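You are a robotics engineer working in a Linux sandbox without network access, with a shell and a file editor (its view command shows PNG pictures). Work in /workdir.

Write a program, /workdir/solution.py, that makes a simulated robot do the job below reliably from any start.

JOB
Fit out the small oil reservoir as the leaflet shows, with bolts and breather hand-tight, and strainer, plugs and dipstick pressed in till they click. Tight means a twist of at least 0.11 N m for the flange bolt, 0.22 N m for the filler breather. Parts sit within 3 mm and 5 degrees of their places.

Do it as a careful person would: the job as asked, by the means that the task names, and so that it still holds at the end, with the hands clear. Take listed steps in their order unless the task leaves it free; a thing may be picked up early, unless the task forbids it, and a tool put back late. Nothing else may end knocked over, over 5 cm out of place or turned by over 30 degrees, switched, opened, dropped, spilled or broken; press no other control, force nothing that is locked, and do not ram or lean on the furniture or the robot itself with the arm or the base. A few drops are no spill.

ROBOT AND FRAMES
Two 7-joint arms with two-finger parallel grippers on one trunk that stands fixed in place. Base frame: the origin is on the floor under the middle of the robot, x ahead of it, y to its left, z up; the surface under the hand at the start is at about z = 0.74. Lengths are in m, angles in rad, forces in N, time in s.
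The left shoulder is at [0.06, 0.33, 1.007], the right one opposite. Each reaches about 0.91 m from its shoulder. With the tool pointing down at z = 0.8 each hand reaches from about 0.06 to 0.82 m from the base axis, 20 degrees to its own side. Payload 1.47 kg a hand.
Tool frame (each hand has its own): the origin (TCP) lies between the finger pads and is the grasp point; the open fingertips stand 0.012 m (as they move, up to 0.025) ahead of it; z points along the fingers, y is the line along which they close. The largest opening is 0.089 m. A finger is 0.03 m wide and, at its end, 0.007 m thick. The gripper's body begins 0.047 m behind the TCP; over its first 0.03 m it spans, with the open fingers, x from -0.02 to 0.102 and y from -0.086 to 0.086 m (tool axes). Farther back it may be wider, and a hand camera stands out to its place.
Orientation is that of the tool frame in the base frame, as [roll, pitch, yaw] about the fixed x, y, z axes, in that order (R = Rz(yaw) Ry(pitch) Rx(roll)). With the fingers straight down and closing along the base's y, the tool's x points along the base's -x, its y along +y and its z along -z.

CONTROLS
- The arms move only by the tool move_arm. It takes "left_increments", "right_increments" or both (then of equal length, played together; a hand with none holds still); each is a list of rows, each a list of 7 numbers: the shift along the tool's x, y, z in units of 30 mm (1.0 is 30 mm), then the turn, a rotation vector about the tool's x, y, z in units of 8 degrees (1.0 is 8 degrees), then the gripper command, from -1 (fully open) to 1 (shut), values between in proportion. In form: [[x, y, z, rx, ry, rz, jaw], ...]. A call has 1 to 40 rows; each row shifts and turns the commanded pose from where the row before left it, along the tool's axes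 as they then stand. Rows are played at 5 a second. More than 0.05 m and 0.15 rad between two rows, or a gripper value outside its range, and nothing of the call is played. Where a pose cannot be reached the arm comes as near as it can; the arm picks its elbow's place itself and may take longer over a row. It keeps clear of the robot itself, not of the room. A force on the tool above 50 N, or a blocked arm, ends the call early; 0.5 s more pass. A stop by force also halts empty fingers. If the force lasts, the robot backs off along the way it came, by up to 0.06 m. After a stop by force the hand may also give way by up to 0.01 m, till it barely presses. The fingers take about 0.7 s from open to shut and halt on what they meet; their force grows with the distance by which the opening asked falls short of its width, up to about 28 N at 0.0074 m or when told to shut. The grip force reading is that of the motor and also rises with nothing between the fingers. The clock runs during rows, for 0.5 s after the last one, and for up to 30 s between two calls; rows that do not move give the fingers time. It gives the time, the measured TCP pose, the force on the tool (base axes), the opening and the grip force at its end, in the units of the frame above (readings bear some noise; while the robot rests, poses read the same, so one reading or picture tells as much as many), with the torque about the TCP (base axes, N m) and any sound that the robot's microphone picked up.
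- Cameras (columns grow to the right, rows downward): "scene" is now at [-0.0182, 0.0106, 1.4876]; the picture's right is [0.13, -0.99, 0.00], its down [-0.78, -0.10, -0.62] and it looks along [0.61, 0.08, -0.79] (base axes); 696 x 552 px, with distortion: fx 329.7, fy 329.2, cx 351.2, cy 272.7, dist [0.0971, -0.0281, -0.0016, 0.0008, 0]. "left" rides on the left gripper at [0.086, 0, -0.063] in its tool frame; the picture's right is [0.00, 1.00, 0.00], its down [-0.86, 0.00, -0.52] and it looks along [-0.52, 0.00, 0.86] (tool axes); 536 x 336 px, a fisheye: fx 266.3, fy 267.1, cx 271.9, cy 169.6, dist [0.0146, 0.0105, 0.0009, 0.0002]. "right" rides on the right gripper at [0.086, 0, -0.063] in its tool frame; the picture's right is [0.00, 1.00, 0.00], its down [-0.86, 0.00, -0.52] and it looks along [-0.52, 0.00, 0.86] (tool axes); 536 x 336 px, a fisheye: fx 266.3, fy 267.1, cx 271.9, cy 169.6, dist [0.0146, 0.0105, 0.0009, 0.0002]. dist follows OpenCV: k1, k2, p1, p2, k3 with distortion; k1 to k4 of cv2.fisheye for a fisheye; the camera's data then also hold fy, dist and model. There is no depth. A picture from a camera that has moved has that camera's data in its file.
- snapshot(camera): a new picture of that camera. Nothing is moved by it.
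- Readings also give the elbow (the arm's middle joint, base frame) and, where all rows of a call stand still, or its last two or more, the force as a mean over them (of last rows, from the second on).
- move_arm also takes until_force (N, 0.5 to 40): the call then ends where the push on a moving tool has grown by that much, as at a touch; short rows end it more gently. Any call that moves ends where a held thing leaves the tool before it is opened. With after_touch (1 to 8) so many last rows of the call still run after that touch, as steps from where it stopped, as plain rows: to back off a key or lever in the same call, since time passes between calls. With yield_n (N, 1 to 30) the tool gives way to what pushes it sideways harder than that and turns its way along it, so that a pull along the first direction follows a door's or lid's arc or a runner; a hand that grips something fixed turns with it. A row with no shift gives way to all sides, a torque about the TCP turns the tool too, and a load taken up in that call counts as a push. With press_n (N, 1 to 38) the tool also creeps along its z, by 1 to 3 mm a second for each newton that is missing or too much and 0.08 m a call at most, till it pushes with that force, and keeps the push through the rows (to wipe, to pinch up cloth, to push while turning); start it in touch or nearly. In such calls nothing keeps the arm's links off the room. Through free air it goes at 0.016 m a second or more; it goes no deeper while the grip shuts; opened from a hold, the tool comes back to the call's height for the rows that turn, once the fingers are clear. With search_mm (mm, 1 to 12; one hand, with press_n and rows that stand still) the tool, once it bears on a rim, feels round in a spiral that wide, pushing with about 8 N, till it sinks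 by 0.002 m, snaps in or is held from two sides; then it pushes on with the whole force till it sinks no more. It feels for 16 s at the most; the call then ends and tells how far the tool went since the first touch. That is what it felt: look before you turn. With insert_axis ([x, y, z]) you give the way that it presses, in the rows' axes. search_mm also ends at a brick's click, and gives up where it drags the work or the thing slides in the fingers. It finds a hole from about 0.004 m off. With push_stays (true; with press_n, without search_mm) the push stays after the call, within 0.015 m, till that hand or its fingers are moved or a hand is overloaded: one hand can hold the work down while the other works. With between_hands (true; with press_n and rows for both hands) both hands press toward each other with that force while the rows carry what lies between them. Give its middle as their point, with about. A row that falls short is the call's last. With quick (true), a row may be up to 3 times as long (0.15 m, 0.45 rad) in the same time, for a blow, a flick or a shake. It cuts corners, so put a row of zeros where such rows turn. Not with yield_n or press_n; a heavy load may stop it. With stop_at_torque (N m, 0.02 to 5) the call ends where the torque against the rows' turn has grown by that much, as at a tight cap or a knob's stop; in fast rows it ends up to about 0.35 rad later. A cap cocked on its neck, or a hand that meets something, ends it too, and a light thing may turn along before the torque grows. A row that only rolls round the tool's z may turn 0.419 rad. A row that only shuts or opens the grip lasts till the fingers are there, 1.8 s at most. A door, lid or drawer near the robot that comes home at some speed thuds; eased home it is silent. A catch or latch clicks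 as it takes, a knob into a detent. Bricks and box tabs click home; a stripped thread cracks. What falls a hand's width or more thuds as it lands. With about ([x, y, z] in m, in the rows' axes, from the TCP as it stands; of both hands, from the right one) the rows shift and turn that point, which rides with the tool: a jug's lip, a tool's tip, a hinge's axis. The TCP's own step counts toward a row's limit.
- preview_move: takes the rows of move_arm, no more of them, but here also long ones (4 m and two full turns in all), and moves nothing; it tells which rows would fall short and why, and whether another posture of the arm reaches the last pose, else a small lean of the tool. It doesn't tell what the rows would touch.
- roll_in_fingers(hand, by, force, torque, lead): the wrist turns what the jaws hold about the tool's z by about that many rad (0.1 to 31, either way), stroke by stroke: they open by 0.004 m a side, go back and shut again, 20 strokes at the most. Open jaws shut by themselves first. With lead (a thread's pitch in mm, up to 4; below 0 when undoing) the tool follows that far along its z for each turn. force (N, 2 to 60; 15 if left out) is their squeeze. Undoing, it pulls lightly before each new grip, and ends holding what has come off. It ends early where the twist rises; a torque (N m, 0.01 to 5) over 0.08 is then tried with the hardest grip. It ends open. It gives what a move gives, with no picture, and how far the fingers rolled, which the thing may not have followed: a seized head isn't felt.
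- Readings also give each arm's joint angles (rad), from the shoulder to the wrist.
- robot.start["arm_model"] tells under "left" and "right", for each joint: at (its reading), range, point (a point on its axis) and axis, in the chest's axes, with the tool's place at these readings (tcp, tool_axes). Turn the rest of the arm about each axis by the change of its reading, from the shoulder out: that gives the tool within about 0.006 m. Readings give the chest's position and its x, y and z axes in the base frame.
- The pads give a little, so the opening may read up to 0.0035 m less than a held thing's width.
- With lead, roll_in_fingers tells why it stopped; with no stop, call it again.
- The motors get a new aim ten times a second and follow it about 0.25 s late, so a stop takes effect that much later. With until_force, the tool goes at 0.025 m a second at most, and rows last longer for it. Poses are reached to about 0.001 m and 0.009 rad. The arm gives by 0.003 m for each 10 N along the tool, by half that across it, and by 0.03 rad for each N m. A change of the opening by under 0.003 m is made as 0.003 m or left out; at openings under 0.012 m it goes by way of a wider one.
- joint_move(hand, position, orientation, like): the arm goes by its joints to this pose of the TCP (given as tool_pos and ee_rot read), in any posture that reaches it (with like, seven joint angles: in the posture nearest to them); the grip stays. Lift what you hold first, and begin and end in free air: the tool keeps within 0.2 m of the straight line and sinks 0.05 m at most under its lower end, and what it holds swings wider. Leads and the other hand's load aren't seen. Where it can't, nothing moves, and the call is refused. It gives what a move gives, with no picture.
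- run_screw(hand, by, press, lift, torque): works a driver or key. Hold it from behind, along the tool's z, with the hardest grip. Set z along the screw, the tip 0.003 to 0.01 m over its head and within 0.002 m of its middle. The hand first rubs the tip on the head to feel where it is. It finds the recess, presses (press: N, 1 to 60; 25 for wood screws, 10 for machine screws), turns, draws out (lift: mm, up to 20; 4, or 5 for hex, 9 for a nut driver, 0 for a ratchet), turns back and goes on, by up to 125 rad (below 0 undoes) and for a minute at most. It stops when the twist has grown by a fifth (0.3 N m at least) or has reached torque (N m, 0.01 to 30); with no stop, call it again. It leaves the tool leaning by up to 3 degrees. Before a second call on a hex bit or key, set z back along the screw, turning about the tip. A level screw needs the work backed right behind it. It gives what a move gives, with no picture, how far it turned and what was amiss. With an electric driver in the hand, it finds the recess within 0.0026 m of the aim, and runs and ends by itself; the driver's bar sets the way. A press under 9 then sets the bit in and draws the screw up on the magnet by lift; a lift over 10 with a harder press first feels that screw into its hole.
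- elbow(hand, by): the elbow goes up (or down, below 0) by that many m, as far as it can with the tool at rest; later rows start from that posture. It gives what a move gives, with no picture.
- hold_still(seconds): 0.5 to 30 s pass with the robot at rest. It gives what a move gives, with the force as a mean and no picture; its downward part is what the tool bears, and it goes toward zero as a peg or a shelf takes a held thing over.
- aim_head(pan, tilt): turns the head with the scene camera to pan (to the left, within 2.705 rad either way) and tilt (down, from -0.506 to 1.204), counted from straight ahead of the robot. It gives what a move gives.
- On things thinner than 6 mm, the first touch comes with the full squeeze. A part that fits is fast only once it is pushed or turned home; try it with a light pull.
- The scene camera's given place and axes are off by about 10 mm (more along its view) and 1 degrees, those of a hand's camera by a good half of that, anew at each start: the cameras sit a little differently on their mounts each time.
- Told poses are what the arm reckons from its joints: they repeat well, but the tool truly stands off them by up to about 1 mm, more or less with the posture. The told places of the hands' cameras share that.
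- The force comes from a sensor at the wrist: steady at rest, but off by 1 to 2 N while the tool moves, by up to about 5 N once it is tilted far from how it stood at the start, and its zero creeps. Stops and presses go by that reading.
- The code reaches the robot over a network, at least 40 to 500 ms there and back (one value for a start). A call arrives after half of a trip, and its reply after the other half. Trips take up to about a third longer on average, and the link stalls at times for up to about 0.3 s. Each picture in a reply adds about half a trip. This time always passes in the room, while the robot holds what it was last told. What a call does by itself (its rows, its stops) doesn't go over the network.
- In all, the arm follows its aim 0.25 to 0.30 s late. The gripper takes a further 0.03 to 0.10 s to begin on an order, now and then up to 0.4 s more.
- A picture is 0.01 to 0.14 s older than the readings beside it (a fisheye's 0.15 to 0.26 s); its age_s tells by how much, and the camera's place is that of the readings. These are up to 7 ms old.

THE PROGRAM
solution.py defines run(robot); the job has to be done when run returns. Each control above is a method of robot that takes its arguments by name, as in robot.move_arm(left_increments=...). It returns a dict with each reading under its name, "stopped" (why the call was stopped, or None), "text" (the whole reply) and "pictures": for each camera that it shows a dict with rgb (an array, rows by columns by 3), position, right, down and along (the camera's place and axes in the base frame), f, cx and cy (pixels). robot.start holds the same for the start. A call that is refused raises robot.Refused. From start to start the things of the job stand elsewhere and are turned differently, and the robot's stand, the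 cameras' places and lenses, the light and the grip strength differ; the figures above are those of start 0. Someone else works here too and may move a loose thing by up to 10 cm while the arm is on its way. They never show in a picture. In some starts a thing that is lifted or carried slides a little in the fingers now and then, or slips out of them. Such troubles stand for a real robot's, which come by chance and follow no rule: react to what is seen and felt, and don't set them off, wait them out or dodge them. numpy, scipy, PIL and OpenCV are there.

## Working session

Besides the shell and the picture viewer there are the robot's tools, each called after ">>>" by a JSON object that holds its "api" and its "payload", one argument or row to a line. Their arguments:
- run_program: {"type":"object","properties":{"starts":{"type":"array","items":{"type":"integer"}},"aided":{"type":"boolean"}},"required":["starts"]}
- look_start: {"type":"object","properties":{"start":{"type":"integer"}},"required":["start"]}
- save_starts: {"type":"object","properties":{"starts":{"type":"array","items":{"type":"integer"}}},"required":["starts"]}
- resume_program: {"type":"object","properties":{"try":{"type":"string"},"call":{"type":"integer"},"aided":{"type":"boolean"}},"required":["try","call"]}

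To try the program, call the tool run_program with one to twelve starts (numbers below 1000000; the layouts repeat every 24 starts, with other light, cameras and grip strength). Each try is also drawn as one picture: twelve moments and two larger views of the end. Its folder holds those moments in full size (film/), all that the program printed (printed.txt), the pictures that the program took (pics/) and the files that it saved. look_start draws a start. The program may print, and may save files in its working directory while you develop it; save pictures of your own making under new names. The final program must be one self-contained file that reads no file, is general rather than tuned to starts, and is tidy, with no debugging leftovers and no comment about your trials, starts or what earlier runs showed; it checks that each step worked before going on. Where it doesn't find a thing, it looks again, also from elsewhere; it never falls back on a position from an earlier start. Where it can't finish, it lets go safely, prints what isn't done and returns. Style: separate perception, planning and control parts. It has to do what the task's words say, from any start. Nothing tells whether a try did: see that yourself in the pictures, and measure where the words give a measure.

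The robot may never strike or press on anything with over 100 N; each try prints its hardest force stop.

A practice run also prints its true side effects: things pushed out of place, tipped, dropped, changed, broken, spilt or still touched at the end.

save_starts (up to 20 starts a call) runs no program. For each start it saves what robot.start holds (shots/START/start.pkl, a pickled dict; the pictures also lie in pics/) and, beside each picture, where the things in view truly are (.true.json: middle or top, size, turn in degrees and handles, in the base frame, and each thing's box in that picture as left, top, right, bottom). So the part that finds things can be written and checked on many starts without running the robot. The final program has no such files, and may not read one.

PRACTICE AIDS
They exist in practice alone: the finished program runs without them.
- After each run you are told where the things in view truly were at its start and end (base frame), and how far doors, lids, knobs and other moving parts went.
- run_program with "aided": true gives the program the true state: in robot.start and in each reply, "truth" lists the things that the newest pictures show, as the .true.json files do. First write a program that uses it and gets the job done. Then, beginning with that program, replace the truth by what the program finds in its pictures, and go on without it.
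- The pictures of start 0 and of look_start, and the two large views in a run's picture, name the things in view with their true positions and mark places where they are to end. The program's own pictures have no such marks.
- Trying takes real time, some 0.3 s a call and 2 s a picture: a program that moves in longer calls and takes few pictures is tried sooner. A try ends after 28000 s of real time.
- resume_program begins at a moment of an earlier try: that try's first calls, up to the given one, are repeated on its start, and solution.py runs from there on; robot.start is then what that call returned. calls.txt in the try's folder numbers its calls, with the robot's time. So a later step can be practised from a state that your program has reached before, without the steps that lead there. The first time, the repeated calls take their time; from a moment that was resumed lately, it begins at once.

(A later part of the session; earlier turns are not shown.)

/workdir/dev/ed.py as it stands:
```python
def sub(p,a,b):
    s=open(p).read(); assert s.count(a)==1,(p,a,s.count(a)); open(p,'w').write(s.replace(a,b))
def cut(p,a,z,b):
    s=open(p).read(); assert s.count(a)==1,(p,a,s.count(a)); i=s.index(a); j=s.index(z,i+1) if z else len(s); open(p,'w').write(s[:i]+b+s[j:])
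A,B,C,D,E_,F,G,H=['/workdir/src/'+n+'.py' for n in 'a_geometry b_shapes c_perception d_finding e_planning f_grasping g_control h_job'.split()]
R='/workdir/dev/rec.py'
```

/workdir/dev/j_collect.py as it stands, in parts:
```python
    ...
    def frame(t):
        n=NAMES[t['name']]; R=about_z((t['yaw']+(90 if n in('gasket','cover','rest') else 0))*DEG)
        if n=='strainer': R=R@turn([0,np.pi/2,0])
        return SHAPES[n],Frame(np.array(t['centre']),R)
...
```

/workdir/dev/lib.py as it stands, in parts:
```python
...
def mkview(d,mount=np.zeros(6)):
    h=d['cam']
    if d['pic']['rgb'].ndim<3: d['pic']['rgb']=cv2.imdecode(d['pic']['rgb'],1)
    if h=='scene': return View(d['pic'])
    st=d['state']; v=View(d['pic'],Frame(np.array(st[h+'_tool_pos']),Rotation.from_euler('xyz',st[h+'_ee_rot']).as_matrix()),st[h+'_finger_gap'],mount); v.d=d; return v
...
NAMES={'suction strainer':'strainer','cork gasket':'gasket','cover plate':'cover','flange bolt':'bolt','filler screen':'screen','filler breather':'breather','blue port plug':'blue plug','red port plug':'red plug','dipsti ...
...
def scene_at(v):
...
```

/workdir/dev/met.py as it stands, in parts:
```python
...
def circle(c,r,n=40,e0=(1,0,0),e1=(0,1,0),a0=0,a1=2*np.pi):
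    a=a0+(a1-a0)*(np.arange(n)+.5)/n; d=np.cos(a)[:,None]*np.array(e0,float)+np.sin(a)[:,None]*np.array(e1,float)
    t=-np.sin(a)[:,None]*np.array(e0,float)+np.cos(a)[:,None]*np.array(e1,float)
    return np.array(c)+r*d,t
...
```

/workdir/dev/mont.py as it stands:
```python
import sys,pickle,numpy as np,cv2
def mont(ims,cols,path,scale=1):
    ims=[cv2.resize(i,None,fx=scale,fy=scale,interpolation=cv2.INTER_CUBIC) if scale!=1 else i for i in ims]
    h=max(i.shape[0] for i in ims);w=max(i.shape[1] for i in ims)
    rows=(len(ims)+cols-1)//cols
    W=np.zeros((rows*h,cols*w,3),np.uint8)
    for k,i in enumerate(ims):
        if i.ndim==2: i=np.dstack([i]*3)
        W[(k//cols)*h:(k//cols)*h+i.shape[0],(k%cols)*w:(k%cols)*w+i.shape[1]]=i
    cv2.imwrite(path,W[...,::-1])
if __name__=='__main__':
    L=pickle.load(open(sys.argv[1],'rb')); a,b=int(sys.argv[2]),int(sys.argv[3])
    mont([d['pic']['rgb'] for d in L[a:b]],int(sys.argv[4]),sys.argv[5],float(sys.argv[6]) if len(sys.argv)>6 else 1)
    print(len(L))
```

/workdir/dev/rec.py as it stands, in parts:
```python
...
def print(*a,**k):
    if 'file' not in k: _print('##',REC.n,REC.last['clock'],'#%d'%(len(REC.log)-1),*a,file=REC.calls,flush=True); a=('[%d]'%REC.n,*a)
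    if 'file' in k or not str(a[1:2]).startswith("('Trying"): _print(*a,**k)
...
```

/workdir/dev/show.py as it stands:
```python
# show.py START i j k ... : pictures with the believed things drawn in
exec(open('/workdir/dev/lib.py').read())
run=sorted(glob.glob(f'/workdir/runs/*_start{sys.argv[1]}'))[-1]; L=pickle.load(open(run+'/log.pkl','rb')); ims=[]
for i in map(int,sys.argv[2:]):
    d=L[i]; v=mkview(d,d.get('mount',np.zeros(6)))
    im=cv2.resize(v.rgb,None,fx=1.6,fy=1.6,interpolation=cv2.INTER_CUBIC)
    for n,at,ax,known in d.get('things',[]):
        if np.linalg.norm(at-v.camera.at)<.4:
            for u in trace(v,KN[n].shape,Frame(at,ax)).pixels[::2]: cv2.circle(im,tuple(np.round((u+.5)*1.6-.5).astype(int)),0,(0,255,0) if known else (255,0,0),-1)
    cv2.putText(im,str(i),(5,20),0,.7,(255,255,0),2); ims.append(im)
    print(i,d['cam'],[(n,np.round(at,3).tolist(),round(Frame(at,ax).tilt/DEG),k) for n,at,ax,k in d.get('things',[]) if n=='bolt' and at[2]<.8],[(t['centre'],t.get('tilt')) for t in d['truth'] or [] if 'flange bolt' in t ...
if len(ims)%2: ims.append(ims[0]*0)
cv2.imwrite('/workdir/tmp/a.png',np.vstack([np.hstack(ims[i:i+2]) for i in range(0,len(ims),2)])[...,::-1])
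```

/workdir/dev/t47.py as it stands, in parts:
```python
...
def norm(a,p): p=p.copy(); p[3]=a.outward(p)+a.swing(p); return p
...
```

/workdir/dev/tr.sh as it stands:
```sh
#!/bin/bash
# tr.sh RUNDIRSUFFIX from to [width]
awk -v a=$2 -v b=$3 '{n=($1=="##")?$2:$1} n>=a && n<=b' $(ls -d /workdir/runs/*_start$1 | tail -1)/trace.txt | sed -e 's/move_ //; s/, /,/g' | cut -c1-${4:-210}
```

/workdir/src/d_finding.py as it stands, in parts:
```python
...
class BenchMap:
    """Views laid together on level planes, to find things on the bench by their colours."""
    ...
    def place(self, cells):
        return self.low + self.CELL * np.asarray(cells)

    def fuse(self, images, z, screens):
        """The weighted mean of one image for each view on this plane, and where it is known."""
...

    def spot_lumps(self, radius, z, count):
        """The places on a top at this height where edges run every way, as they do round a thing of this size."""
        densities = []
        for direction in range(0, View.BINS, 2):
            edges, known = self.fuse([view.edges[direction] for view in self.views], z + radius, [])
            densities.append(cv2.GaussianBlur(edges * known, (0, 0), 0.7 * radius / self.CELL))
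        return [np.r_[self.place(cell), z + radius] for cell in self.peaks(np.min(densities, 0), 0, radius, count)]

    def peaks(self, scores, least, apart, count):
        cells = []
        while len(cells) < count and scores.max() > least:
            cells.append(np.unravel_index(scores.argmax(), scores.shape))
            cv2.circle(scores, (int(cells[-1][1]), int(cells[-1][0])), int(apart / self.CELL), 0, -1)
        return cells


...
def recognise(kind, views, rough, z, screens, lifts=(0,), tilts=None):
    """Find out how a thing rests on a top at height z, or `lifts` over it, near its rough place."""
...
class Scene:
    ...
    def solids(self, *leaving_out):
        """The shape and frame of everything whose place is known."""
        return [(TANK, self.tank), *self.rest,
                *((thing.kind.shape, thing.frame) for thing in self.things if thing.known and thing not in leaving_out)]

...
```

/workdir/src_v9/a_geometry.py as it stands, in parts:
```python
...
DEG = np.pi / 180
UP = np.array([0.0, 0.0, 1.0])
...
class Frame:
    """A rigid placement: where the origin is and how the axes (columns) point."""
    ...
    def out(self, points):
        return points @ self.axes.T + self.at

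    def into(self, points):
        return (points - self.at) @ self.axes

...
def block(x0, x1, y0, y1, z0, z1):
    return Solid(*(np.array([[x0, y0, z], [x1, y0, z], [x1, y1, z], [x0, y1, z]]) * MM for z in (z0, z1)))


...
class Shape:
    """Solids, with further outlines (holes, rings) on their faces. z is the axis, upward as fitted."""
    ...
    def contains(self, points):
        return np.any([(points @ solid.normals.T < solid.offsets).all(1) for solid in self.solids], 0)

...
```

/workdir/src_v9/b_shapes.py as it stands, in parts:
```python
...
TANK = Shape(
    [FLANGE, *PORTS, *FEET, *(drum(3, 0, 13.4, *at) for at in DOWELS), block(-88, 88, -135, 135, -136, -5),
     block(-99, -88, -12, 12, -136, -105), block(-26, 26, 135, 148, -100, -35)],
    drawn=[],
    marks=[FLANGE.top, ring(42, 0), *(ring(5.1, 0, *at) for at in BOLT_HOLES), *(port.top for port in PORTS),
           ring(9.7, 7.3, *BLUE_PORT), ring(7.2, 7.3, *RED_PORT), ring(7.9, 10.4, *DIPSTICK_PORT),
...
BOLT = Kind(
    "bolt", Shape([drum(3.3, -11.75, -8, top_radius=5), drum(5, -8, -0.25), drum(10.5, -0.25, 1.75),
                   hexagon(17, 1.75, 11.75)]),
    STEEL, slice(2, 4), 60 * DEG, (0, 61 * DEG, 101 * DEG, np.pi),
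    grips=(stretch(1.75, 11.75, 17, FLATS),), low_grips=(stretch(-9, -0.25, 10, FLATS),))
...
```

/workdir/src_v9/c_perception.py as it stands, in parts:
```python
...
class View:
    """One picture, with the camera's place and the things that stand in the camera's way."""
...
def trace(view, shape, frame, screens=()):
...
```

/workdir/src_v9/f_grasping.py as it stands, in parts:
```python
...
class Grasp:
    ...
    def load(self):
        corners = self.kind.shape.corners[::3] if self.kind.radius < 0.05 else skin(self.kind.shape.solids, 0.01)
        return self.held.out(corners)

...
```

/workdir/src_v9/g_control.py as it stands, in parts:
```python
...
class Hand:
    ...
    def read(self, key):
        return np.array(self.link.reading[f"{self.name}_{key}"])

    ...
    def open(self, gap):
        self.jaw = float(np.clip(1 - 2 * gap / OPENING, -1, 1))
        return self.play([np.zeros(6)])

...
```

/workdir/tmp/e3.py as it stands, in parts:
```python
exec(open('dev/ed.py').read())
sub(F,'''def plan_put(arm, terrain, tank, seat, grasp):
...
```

```bash
cd /workdir; dev/tr.sh 329 186 197 260; echo; dev/tr.sh 327 320 376 230 | grep -A1 -B3 "^## 3[67]\|plan"; for s in 326 327 329; do python3 - <<E
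import pickle
L=pickle.load(open('runs/044_start$s/log.pkl','rb')); print([i for i,d in enumerate(L) if d['tag']=='top'])
E
done
```

```text
186 426.6 r 6  [0.5096,0.0745,0.8893] [3.136,-0.784,-1.154] F [-0.2,-0.6,0.9] T [0.14,0.03,0.04] g 0.0888 q [0.9,0.9,0.2,1.0,-0.8,1.7,2.3]  
187 429.3 r 10  [0.5498,-0.0635,0.9263] [3.14,0.004,-1.51] F [0.1,0.2,0.6] T [-0.03,0.03,0.0] g 0.0888 q [0.1,0.4,0.4,1.7,-0.2,1.1,2.1]  
188 snapshot right #44 
## 188 429.3 #44 measured bolt 0.736 0.523
## 188 429.3 #44 plan bolt right -15.0 1.764 False True 0.331 err [-0.9,-0.2,-0.8] tilt 0/0
189 437.8 r 1  [0.5499,-0.0635,0.9263] [3.14,0.002,-1.51] F [0.2,0.1,0.7] T [-0.01,0.05,0.0] g 0.0372 q [0.1,0.4,0.4,1.7,-0.2,1.1,2.1]  PART bolt [0.704,-0.056,0.895] [1.9,-154.3,31.1] tilt 0
190 445.7 r 36  [0.5511,-0.0087,0.9128] [3.14,0.262,2.998] F [0.1,0.0,0.6] T [0.01,0.04,0.0] g 0.0372 q [-0.3,0.6,1.1,1.8,-0.9,1.0,-1.8]  PART bolt [0.548,-0.008,0.752] [44.7,0.0,154.5] tilt 0
191 450.3 r 20 {'until_force': 6} [0.5506,-0.0082,0.8339] [3.14,0.262,2.998] F [0.2,-0.1,0.8] T [0.02,0.06,0.0] g 0.0372 q [-0.2,0.7,1.0,1.9,-1.0,0.9,-1.7]  PART bolt [0.548,-0.008,0.752] [23.7,-0.3,78.4] tilt 0
192 snapshot right #45 
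193 451.4 r 1  [0.5507,-0.0082,0.8341] [3.14,0.262,2.997] F [0.1,0.0,0.8] T [0.02,0.06,0.0] g 0.0372 q [-0.2,0.7,1.0,1.9,-1.0,0.9,-1.7]  PART bolt [0.548,-0.008,0.752] [23.9,-0.3,78.6] tilt 0
194 456.1 r 20 {'until_force': 4} [0.5513,-0.009,0.7847] [3.14,0.262,2.998] F [0.2,0.0,0.8] T [0.01,0.08,0.0] g 0.0372 q [-0.2,0.8,0.9,1.9,-1.1,0.9,-1.6]  PART bolt [0.492,-0.064,0.751] [57.8,-63.0,19.3] tilt 102
195 457.3 r 1  [0.5514,-0.009,0.7848] [3.14,0.262,2.997] F [0.2,-0.1,0.8] T [0.02,0.08,0.01] g 0.0 q [-0.2,0.8,0.9,1.9,-1.1,0.9,-1.6]  PART bolt [0.492,-0.064,0.751] [57.9,-63.0,19.4] tilt 102
## 195 457.3 #45 the fingers did not shut on the bolt as they should
196 458.3 r 1  [0.5513,-0.009,0.7848] [3.14,0.262,2.998] F [0.2,0.0,0.7] T [0.01,0.08,0.0] g 0.0108 q [-0.2,0.8,0.9,1.9,-1.1,0.9,-1.6]  PART bolt [0.492,-0.064,0.751] [57.8,-63.0,19.4] tilt 102
197 460.4 r 7  [0.5523,-0.0081,0.8339] [3.14,0.262,2.997] F [0.1,0.0,0.7] T [0.0,0.05,0.0] g 0.0108 q [-0.2,0.7,1.0,1.9,-1.0,0.9,-1.7]  PART bolt [0.492,-0.064,0.751] [71.3,-64.1,66.6] tilt 102

341 769.1 r 21  [0.7312,-0.2902,0.8651] [-3.14,-0.002,0.064] F [0.0,-0.2,0.6] T [0.06,-0.02,0.0] g 0.0883 q [-0.2,0.9,0.4,1.1,-0.3,1.2,0.1]  
342 snapshot right #79 
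## 342 769.1 #79 measured red plug 0.924 0.545
## 342 769.1 #79 plan red plug right 0.0 1.263 True True 0.988
343 780.5 r 1  [0.7313,-0.2903,0.8652] [-3.14,-0.002,0.064] F [0.1,-0.4,0.4] T [0.08,-0.01,0.0] g 0.0883 q [-0.2,0.9,0.4,1.1,-0.3,1.2,0.1]  
--
359 814.5 l 3  [0.5575,0.1618,0.8773] [3.115,1.267,1.895] F [1.2,1.4,-0.5] T [-0.14,0.01,-0.25] g 0.0396 q [-0.5,0.4,0.5,2.3,1.6,1.0,0.5]  
360 snapshot left #82 
361 snapshot right #83 
## 361 814.5 #83 offered [-1.4,3.9,-1.6] 0.603
362 819.1 l 16 {'until_force': 4} [0.5687,0.1313,0.8633] [-3.122,1.319,1.938] F [1.5,0.9,-0.1] T [-0.06,0.02,-0.26] g 0.0396 q [-0.4,0.5,0.5,2.2,1.7,1.0,0.5]  
--
370 833.8 joint r 0  [0.2604,-0.5501,1.0997] [3.142,-0.005,-0.834] F [0.2,-0.5,0.5] T [0.09,0.0,0.0] g 0.0343 q [-0.8,-0.6,-0.0,2.2,-0.0,1.5,0.0]  
371 834.9 l 2  [0.5387,0.2123,0.8876] [-3.126,1.318,1.937] F [1.4,1.1,-0.6] T [-0.11,0.0,-0.26] g 0.0199 q [-0.6,0.3,0.4,2.3,1.5,1.2,0.5]  
372 835.9 l 24  [0.5385,0.2003,0.8907] [-3.124,1.272,1.852] F [1.5,1.4,-0.2] T [-0.09,0.03,-0.28] g 0.0 q [-0.6,0.3,0.4,2.3,1.4,1.2,0.6] {'stopped': 'stopped in row 2 (left hand): the held thing left the tool; the comman','heard':
## 372 835.9 #83 the red plug has slipped out of the fingers
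373 837.0 l 1  [0.5385,0.2001,0.8908] [-3.124,1.272,1.852] F [1.5,1.4,-0.6] T [-0.14,0.02,-0.27] g 0.0108 q [-0.6,0.3,0.4,2.3,1.4,1.2,0.6] {'heard': 'thud,thud'} 
[33, 34, 35, 40, 41, 42, 47, 48, 49, 54, 55, 56, 61, 62, 63, 68, 69, 70, 75, 76, 77, 82, 83, 84]
[33, 34, 35, 40, 41, 42, 47, 48, 49, 54, 55, 56, 61, 62, 63, 70, 71, 72, 115, 116, 117]
[33, 34, 35, 40, 41, 42, 55, 56, 57, 62, 63, 64, 73, 74, 75, 80, 81, 82, 87, 88, 89, 94, 95, 96]
```

```bash
cd /workdir && cat > dev/t63.py <<'E'
# parts on the reservoir's top
exec(open('dev/lib.py').read()); cv2.setNumThreads(1)
def sets(s):
    L=pickle.load(open('runs/044_start%s/log.pkl'%s,'rb')); I=[i for i,d in enumerate(L) if d['tag']=='top']
    for k in range(0,len(I),3):
        V=[mkview(L[i],L[i]['mount']) for i in I[k:k+3]]
        for v in V: v.bench_tint=v.d['bench_tint']
        sc=scene_at(V[-1]); T={tuple(t['centre']):t for v in V[1:] for t in v.d['truth'] if t['centre'][2]>.872 and NAMES.get(t['name']) not in('gasket','cover','leaflet',None)}
        yield I[k],V,sc,list(T.values())
if __name__=='__main__':
  for s in sys.argv[1:]:
    for i,V,sc,T in sets(s):
        t0=time.time(); chart=BenchMap(V,sc.tank.out(block(-88,88,-135,135,-6,-5).top)); z=sc.tank.at[2]-.005
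        P=np.array(chart.spot_lumps(BOLT.radius,z+.005,24))
        print(s,i,[(NAMES[t['name']],int(np.argmin(np.linalg.norm(P[:,:2]-t['centre'][:2],axis=1))),round(np.linalg.norm(P[:,:2]-t['centre'][:2],axis=1).min()*1e3)) for t in T],'%.1fs'%(time.time()-t0))
E
OMP_NUM_THREADS=1 timeout 400 python3 dev/t63.py 326 327 329;  OMP_NUM_THREADS=1 timeout 100 python3 dev/show.py 329 94 95 96 62 >/dev/null
```

```text
326 33 [('bolt', 23, 6)] 0.2s
326 40 [('bolt', 20, 5), ('bolt', 5, 4)] 0.2s
326 47 [('bolt', 22, 3), ('bolt', 6, 3)] 0.2s
326 54 [('screen', 14, 4), ('bolt', 21, 60), ('bolt', 5, 1)] 0.2s
326 61 [('screen', 10, 7), ('bolt', 7, 71), ('bolt', 2, 3)] 0.2s
326 68 [('screen', 5, 8), ('bolt', 20, 5), ('bolt', 4, 2), ('blue plug', 10, 21)] 0.2s
326 75 [('screen', 12, 12), ('bolt', 21, 5), ('bolt', 4, 1), ('blue plug', 16, 22)] 0.2s
326 82 [('screen', 14, 9), ('bolt', 23, 53), ('bolt', 3, 3), ('blue plug', 15, 22)] 0.2s
327 33 [('bolt', 18, 4)] 0.3s
327 40 [] 0.3s
327 47 [] 0.3s
327 54 [] 0.3s
327 61 [] 0.3s
327 70 [] 0.3s
327 115 [] 0.3s
329 33 [('bolt', 16, 5)] 0.3s
329 40 [('bolt', 18, 5)] 0.3s
329 55 [('bolt', 23, 6), ('bolt', 11, 3)] 0.3s
329 62 [('screen', 12, 8), ('bolt', 17, 6), ('bolt', 7, 1)] 0.3s
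329 73 [('screen', 14, 10), ('bolt', 11, 6), ('bolt', 10, 1)] 0.3s
329 80 [('screen', 7, 8), ('bolt', 18, 3), ('bolt', 8, 3), ('blue plug', 11, 5)] 0.3s
329 87 [('screen', 13, 9), ('bolt', 19, 5), ('bolt', 6, 2), ('red plug', 18, 4), ('blue plug', 12, 8)] 0.2s
329 94 [('screen', 11, 8), ('bolt', 13, 3), ('bolt', 8, 1), ('red plug', 15, 2), ('blue plug', 18, 8)] 0.2s
```

View /workdir/tmp/a.png

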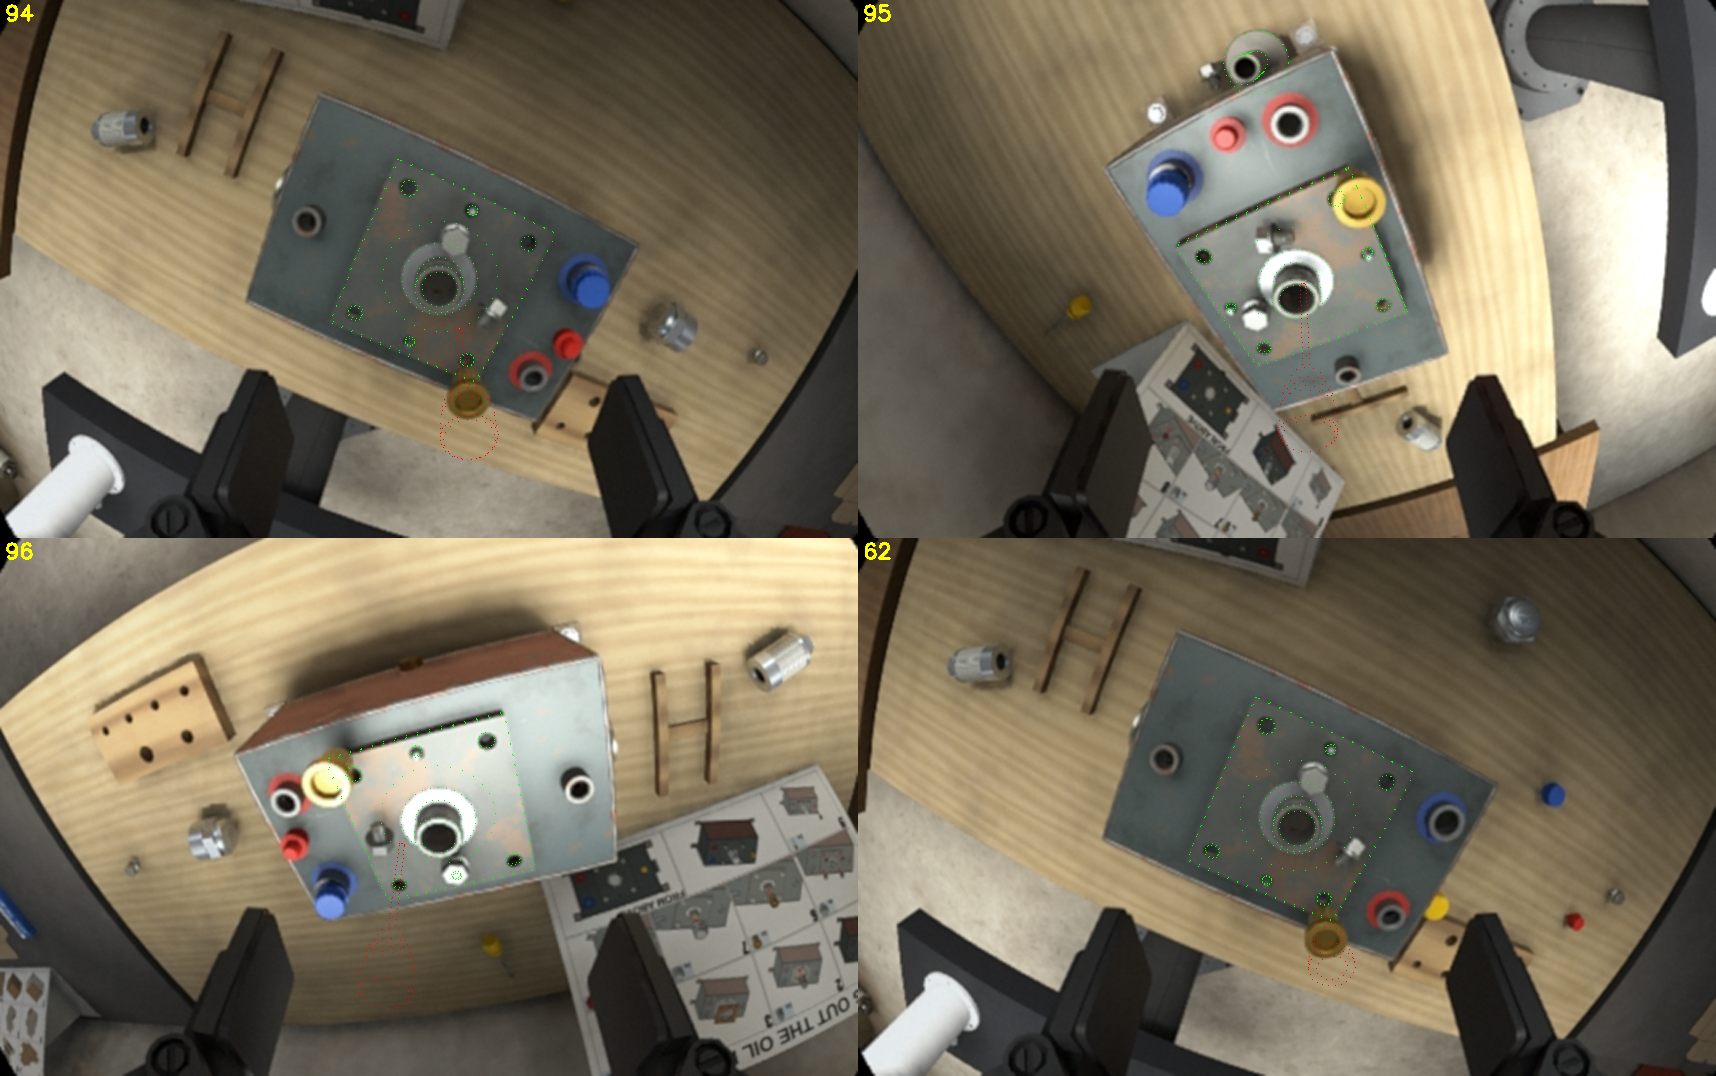

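```bash
cd /workdir && python3 - <<'E'
exec(open('dev/ed.py').read())
cut(D,'    def spot_lumps(','    def peaks(','''    def spot_lumps(self, radius, z, known, count):
        """The places at this height where edges that no known thing accounts for run every way, as round a small part."""
        masks, densities = [np.ones(view.size[::-1], np.uint8) for view in self.views], []
        for view, mask in zip(self.views, masks):
            for pixel in np.vstack([trace(view, *solid).pixels for solid in known]):
                cv2.circle(mask, np.round(pixel).astype(int).tolist(), 3, 0, -1)
        for direction in range(0, View.BINS, 2):
            edges, seen = self.fuse([view.edges[direction] * mask for view, mask in zip(self.views, masks)], z, [])
            densities.append(cv2.GaussianBlur(edges * seen, (0, 0), 0.7 * radius / self.CELL))
        return [np.r_[self.place(cell), z] for cell in self.peaks(np.min(densities, 0), 0, 1.2 * radius, count)]

''')
E
cat > dev/t64.py <<'E'
__name__='x'; exec(open('dev/t63.py').read())
for s,idx in zip(sys.argv[1::2],sys.argv[2::2]):
    for i,V,sc,T in sets(s):
        if str(i) not in idx.split(','): continue
        chart=BenchMap(V,sc.tank.out(block(-82,82,-129,129,-6,-5).top)); z=sc.tank.at[2]-.005; screens=sc.solids()
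        for name in sorted({NAMES[t['name']] for t in T}|{'bolt'}):
            t0=time.time(); kind=KINDS[name]; o=[]; C=np.array([t['centre'] for t in T if NAMES[t['name']]==name] or [[9,9,9]])
            for p in chart.spot_lumps(kind.radius,z+.008+kind.radius,[(Shape(TANK.solids),sc.tank),*screens],8):
                f=recognise(kind,V,Frame(p),z,screens,(0,.0055,.011)); e=np.linalg.norm(C-f.frame.at,axis=1).min()
                P=f.frame.out(kind.shape.surface); ov=np.any([sh.contains(fr.into(P+UP*.002)) for sh,fr in screens],0).mean()
                o.append('%s%d/%.2f/%.2f/%.2f'%('*%d:'%(e*1e3) if e<.012 else '',f.frame.tilt/DEG,f.colour,f.edges,ov))
            print(s,i,name,len(C),*o,'%.0fs'%(time.time()-t0),flush=True)
E
export OMP_NUM_THREADS=1; (timeout 540 python3 dev/t64.py 326 40,47,54,68 327 33,40,61 > tmp/o1.txt 2>&1 &) ; timeout 540 python3 dev/t64.py 329 33,55,62,87 > tmp/o2.txt 2>&1; sleep 25; cat tmp/o1.txt tmp/o2.txt | sed 's/0\././g'
```

```text
326 40 bolt 2 *1:103/.85/.45/.00 *4:63/.88/.44/.13 *1:104/.88/.44/.02 *4:100/.86/.40/.01 105/.24/.40/.34 *1:102/.85/.45/.00 *2:102/.83/.42/.00 *1:0/.93/.55/.27 21s
326 47 bolt 2 *1:97/.88/.45/.00 58/.69/.40/.00 *1:99/.90/.45/.01 *1:99/.90/.45/.01 *2:100/.92/.45/.03 0/.77/.63/.47 *7:60/.85/.33/.00 0/.90/.55/.47 18s
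326 54 bolt 2 0/.00/.47/.07 0/.00/.45/.07 0/.00/.47/.07 *1:101/.82/.49/.03 0/.00/.41/.00 60/.00/.42/.07 0/.20/.42/.00 *1:101/.82/.50/.03 22s
326 54 screen 1 *7:81/.79/.48/.00 0/.38/.37/.01 *5:78/.60/.42/.00 *5:80/.77/.40/.01 *4:75/.63/.40/.00 79/.02/.36/.00 83/.36/.29/.00 0/.38/.38/.01 13s
326 68 blue plug 1 93/.05/.44/.00 179/.28/.35/.04 179/.00/.38/.00 61/.17/.39/.00 65/.04/.40/.00 179/.01/.46/.00 63/.15/.38/.00 61/.31/.31/.00 15s
326 68 bolt 2 62/.11/.42/.00 *2:102/.87/.45/.00 58/.08/.41/.00 62/.12/.42/.00 59/.01/.41/.00 *9:59/.67/.40/.00 63/.02/.45/.00 62/.11/.42/.00 24s
326 68 screen 1 *1:83/.75/.65/.00 76/.00/.31/.00 *1:83/.74/.65/.00 *10:79/.52/.35/.00 89/.67/.35/.01 *3:82/.74/.62/.00 80/.00/.28/.00 0/.04/.34/.00 12s
327 33 bolt 1 *1:101/.96/.41/.00 *1:101/.96/.43/.00 *1:101/.96/.43/.00 *4:59/.94/.32/.00 *3:65/.89/.26/.00 *6:62/.88/.35/.00 101/.79/.30/.21 100/.00/.60/.87 24s
329 33 bolt 1 58/.73/.34/.04 65/.72/.33/.08 *1:0/.99/.58/.00 60/.74/.34/.04 59/.63/.35/.04 59/.64/.34/.04 *1:0/.99/.57/.00 60/.63/.35/.04 21s
329 55 bolt 2 *1:102/.97/.46/.00 *3:101/.94/.39/.00 64/.76/.35/.07 *1:97/.98/.43/.00 56/.67/.32/.02 59/.62/.35/.04 58/.72/.34/.04 58/.97/.44/.60 24s
329 62 bolt 2 *1:99/.96/.43/.00 60/.57/.33/.00 60/.42/.31/.03 61/.18/.34/.00 *1:102/.96/.46/.00 60/.06/.31/.00 *3:101/.92/.40/.00 60/.17/.35/.00 24s
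329 62 screen 1 86/.27/.34/.12 80/.00/.30/.36 *7:0/.62/.49/.03 *7:0/.65/.52/.05 85/.01/.32/.01 85/.01/.31/.01 179/.00/.52/.40 78/.01/.28/.07 12s
329 87 blue plug 1 179/.02/.49/.00 179/.05/.45/.00 57/.23/.34/.00 179/.02/.49/.00 179/.27/.37/.31 60/.03/.34/.00 99/.08/.31/.00 54/.05/.40/.00 14s
329 87 bolt 2 179/.00/.56/.00 180/.00/.56/.00 64/.00/.36/.00 *1:97/.89/.45/.00 59/.58/.33/.00 179/.00/.56/.00 60/.40/.31/.02 60/.00/.44/.00 23s
329 87 red plug 1 *0:180/.76/.61/.00 *0:179/.76/.62/.00 *3:60/.68/.45/.00 60/.00/.43/.08 60/.01/.33/.00 *0:179/.76/.61/.00 57/.00/.33/.10 61/.00/.35/.00 13s
329 87 screen 1 179/.03/.38/.00 179/.03/.38/.00 84/.25/.33/.12 179/.03/.38/.00 76/.00/.28/.33 180/.03/.37/.00 *6:0/.58/.39/.00 0/.57/.44/.12 12s
```

```bash
cd /workdir && ls && wc -l src/*.py && diff -r src src_v9 | head -120
```

```text
alltruth.txt
dev
pics
runs
shots
solution.py
src
src_v1
src_v2
src_v3
src_v4
src_v5
src_v6
src_v7
src_v8
src_v9
start0
tmp
   260 src/a_geometry.py
   229 src/b_shapes.py
   250 src/c_perception.py
   376 src/d_finding.py
   236 src/e_planning.py
   497 src/f_grasping.py
   183 src/g_control.py
   481 src/h_job.py
  2512 total
diff -r src/d_finding.py src_v9/d_finding.py
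82,102c82,88
<         which = np.argmax(scores, 0)
<         return [frames[which[cell]].moved(np.r_[self.place(cell), z])
<                 for cell in self.peaks(np.max(scores, 0), 0.2, 1.5 * min(kind.radius, 0.06), count)]
< 
<     def spot_lumps(self, radius, z, known, count):
<         """The places at this height where edges that no known thing accounts for run every way, as round a small part."""
<         masks, densities = [np.ones(view.size[::-1], np.uint8) for view in self.views], []
<         for view, mask in zip(self.views, masks):
<             for pixel in np.vstack([trace(view, *solid).pixels for solid in known]):
<                 cv2.circle(mask, np.round(pixel).astype(int).tolist(), 3, 0, -1)
<         for direction in range(0, View.BINS, 2):
<             edges, seen = self.fuse([view.edges[direction] * mask for view, mask in zip(self.views, masks)], z, [])
<             densities.append(cv2.GaussianBlur(edges * seen, (0, 0), 0.7 * radius / self.CELL))
<         return [np.r_[self.place(cell), z] for cell in self.peaks(np.min(densities, 0), 0, 1.2 * radius, count)]
< 
<     def peaks(self, scores, least, apart, count):
<         cells = []
<         while len(cells) < count and scores.max() > least:
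<             cells.append(np.unravel_index(scores.argmax(), scores.shape))
<             cv2.circle(scores, (int(cells[-1][1]), int(cells[-1][0])), int(apart / self.CELL), 0, -1)
<         return cells
---
>         best, which = np.max(scores, 0), np.argmax(scores, 0)
>         found = []
>         while len(found) < count and best.max() > 0.2:
>             cell = np.unravel_index(best.argmax(), best.shape)
>             found.append(frames[which[cell]].moved(np.r_[self.place(cell), z]))
>             cv2.circle(best, (int(cell[1]), int(cell[0])), int(1.5 * min(kind.radius, 0.06) / self.CELL), 0, -1)
>         return found
```

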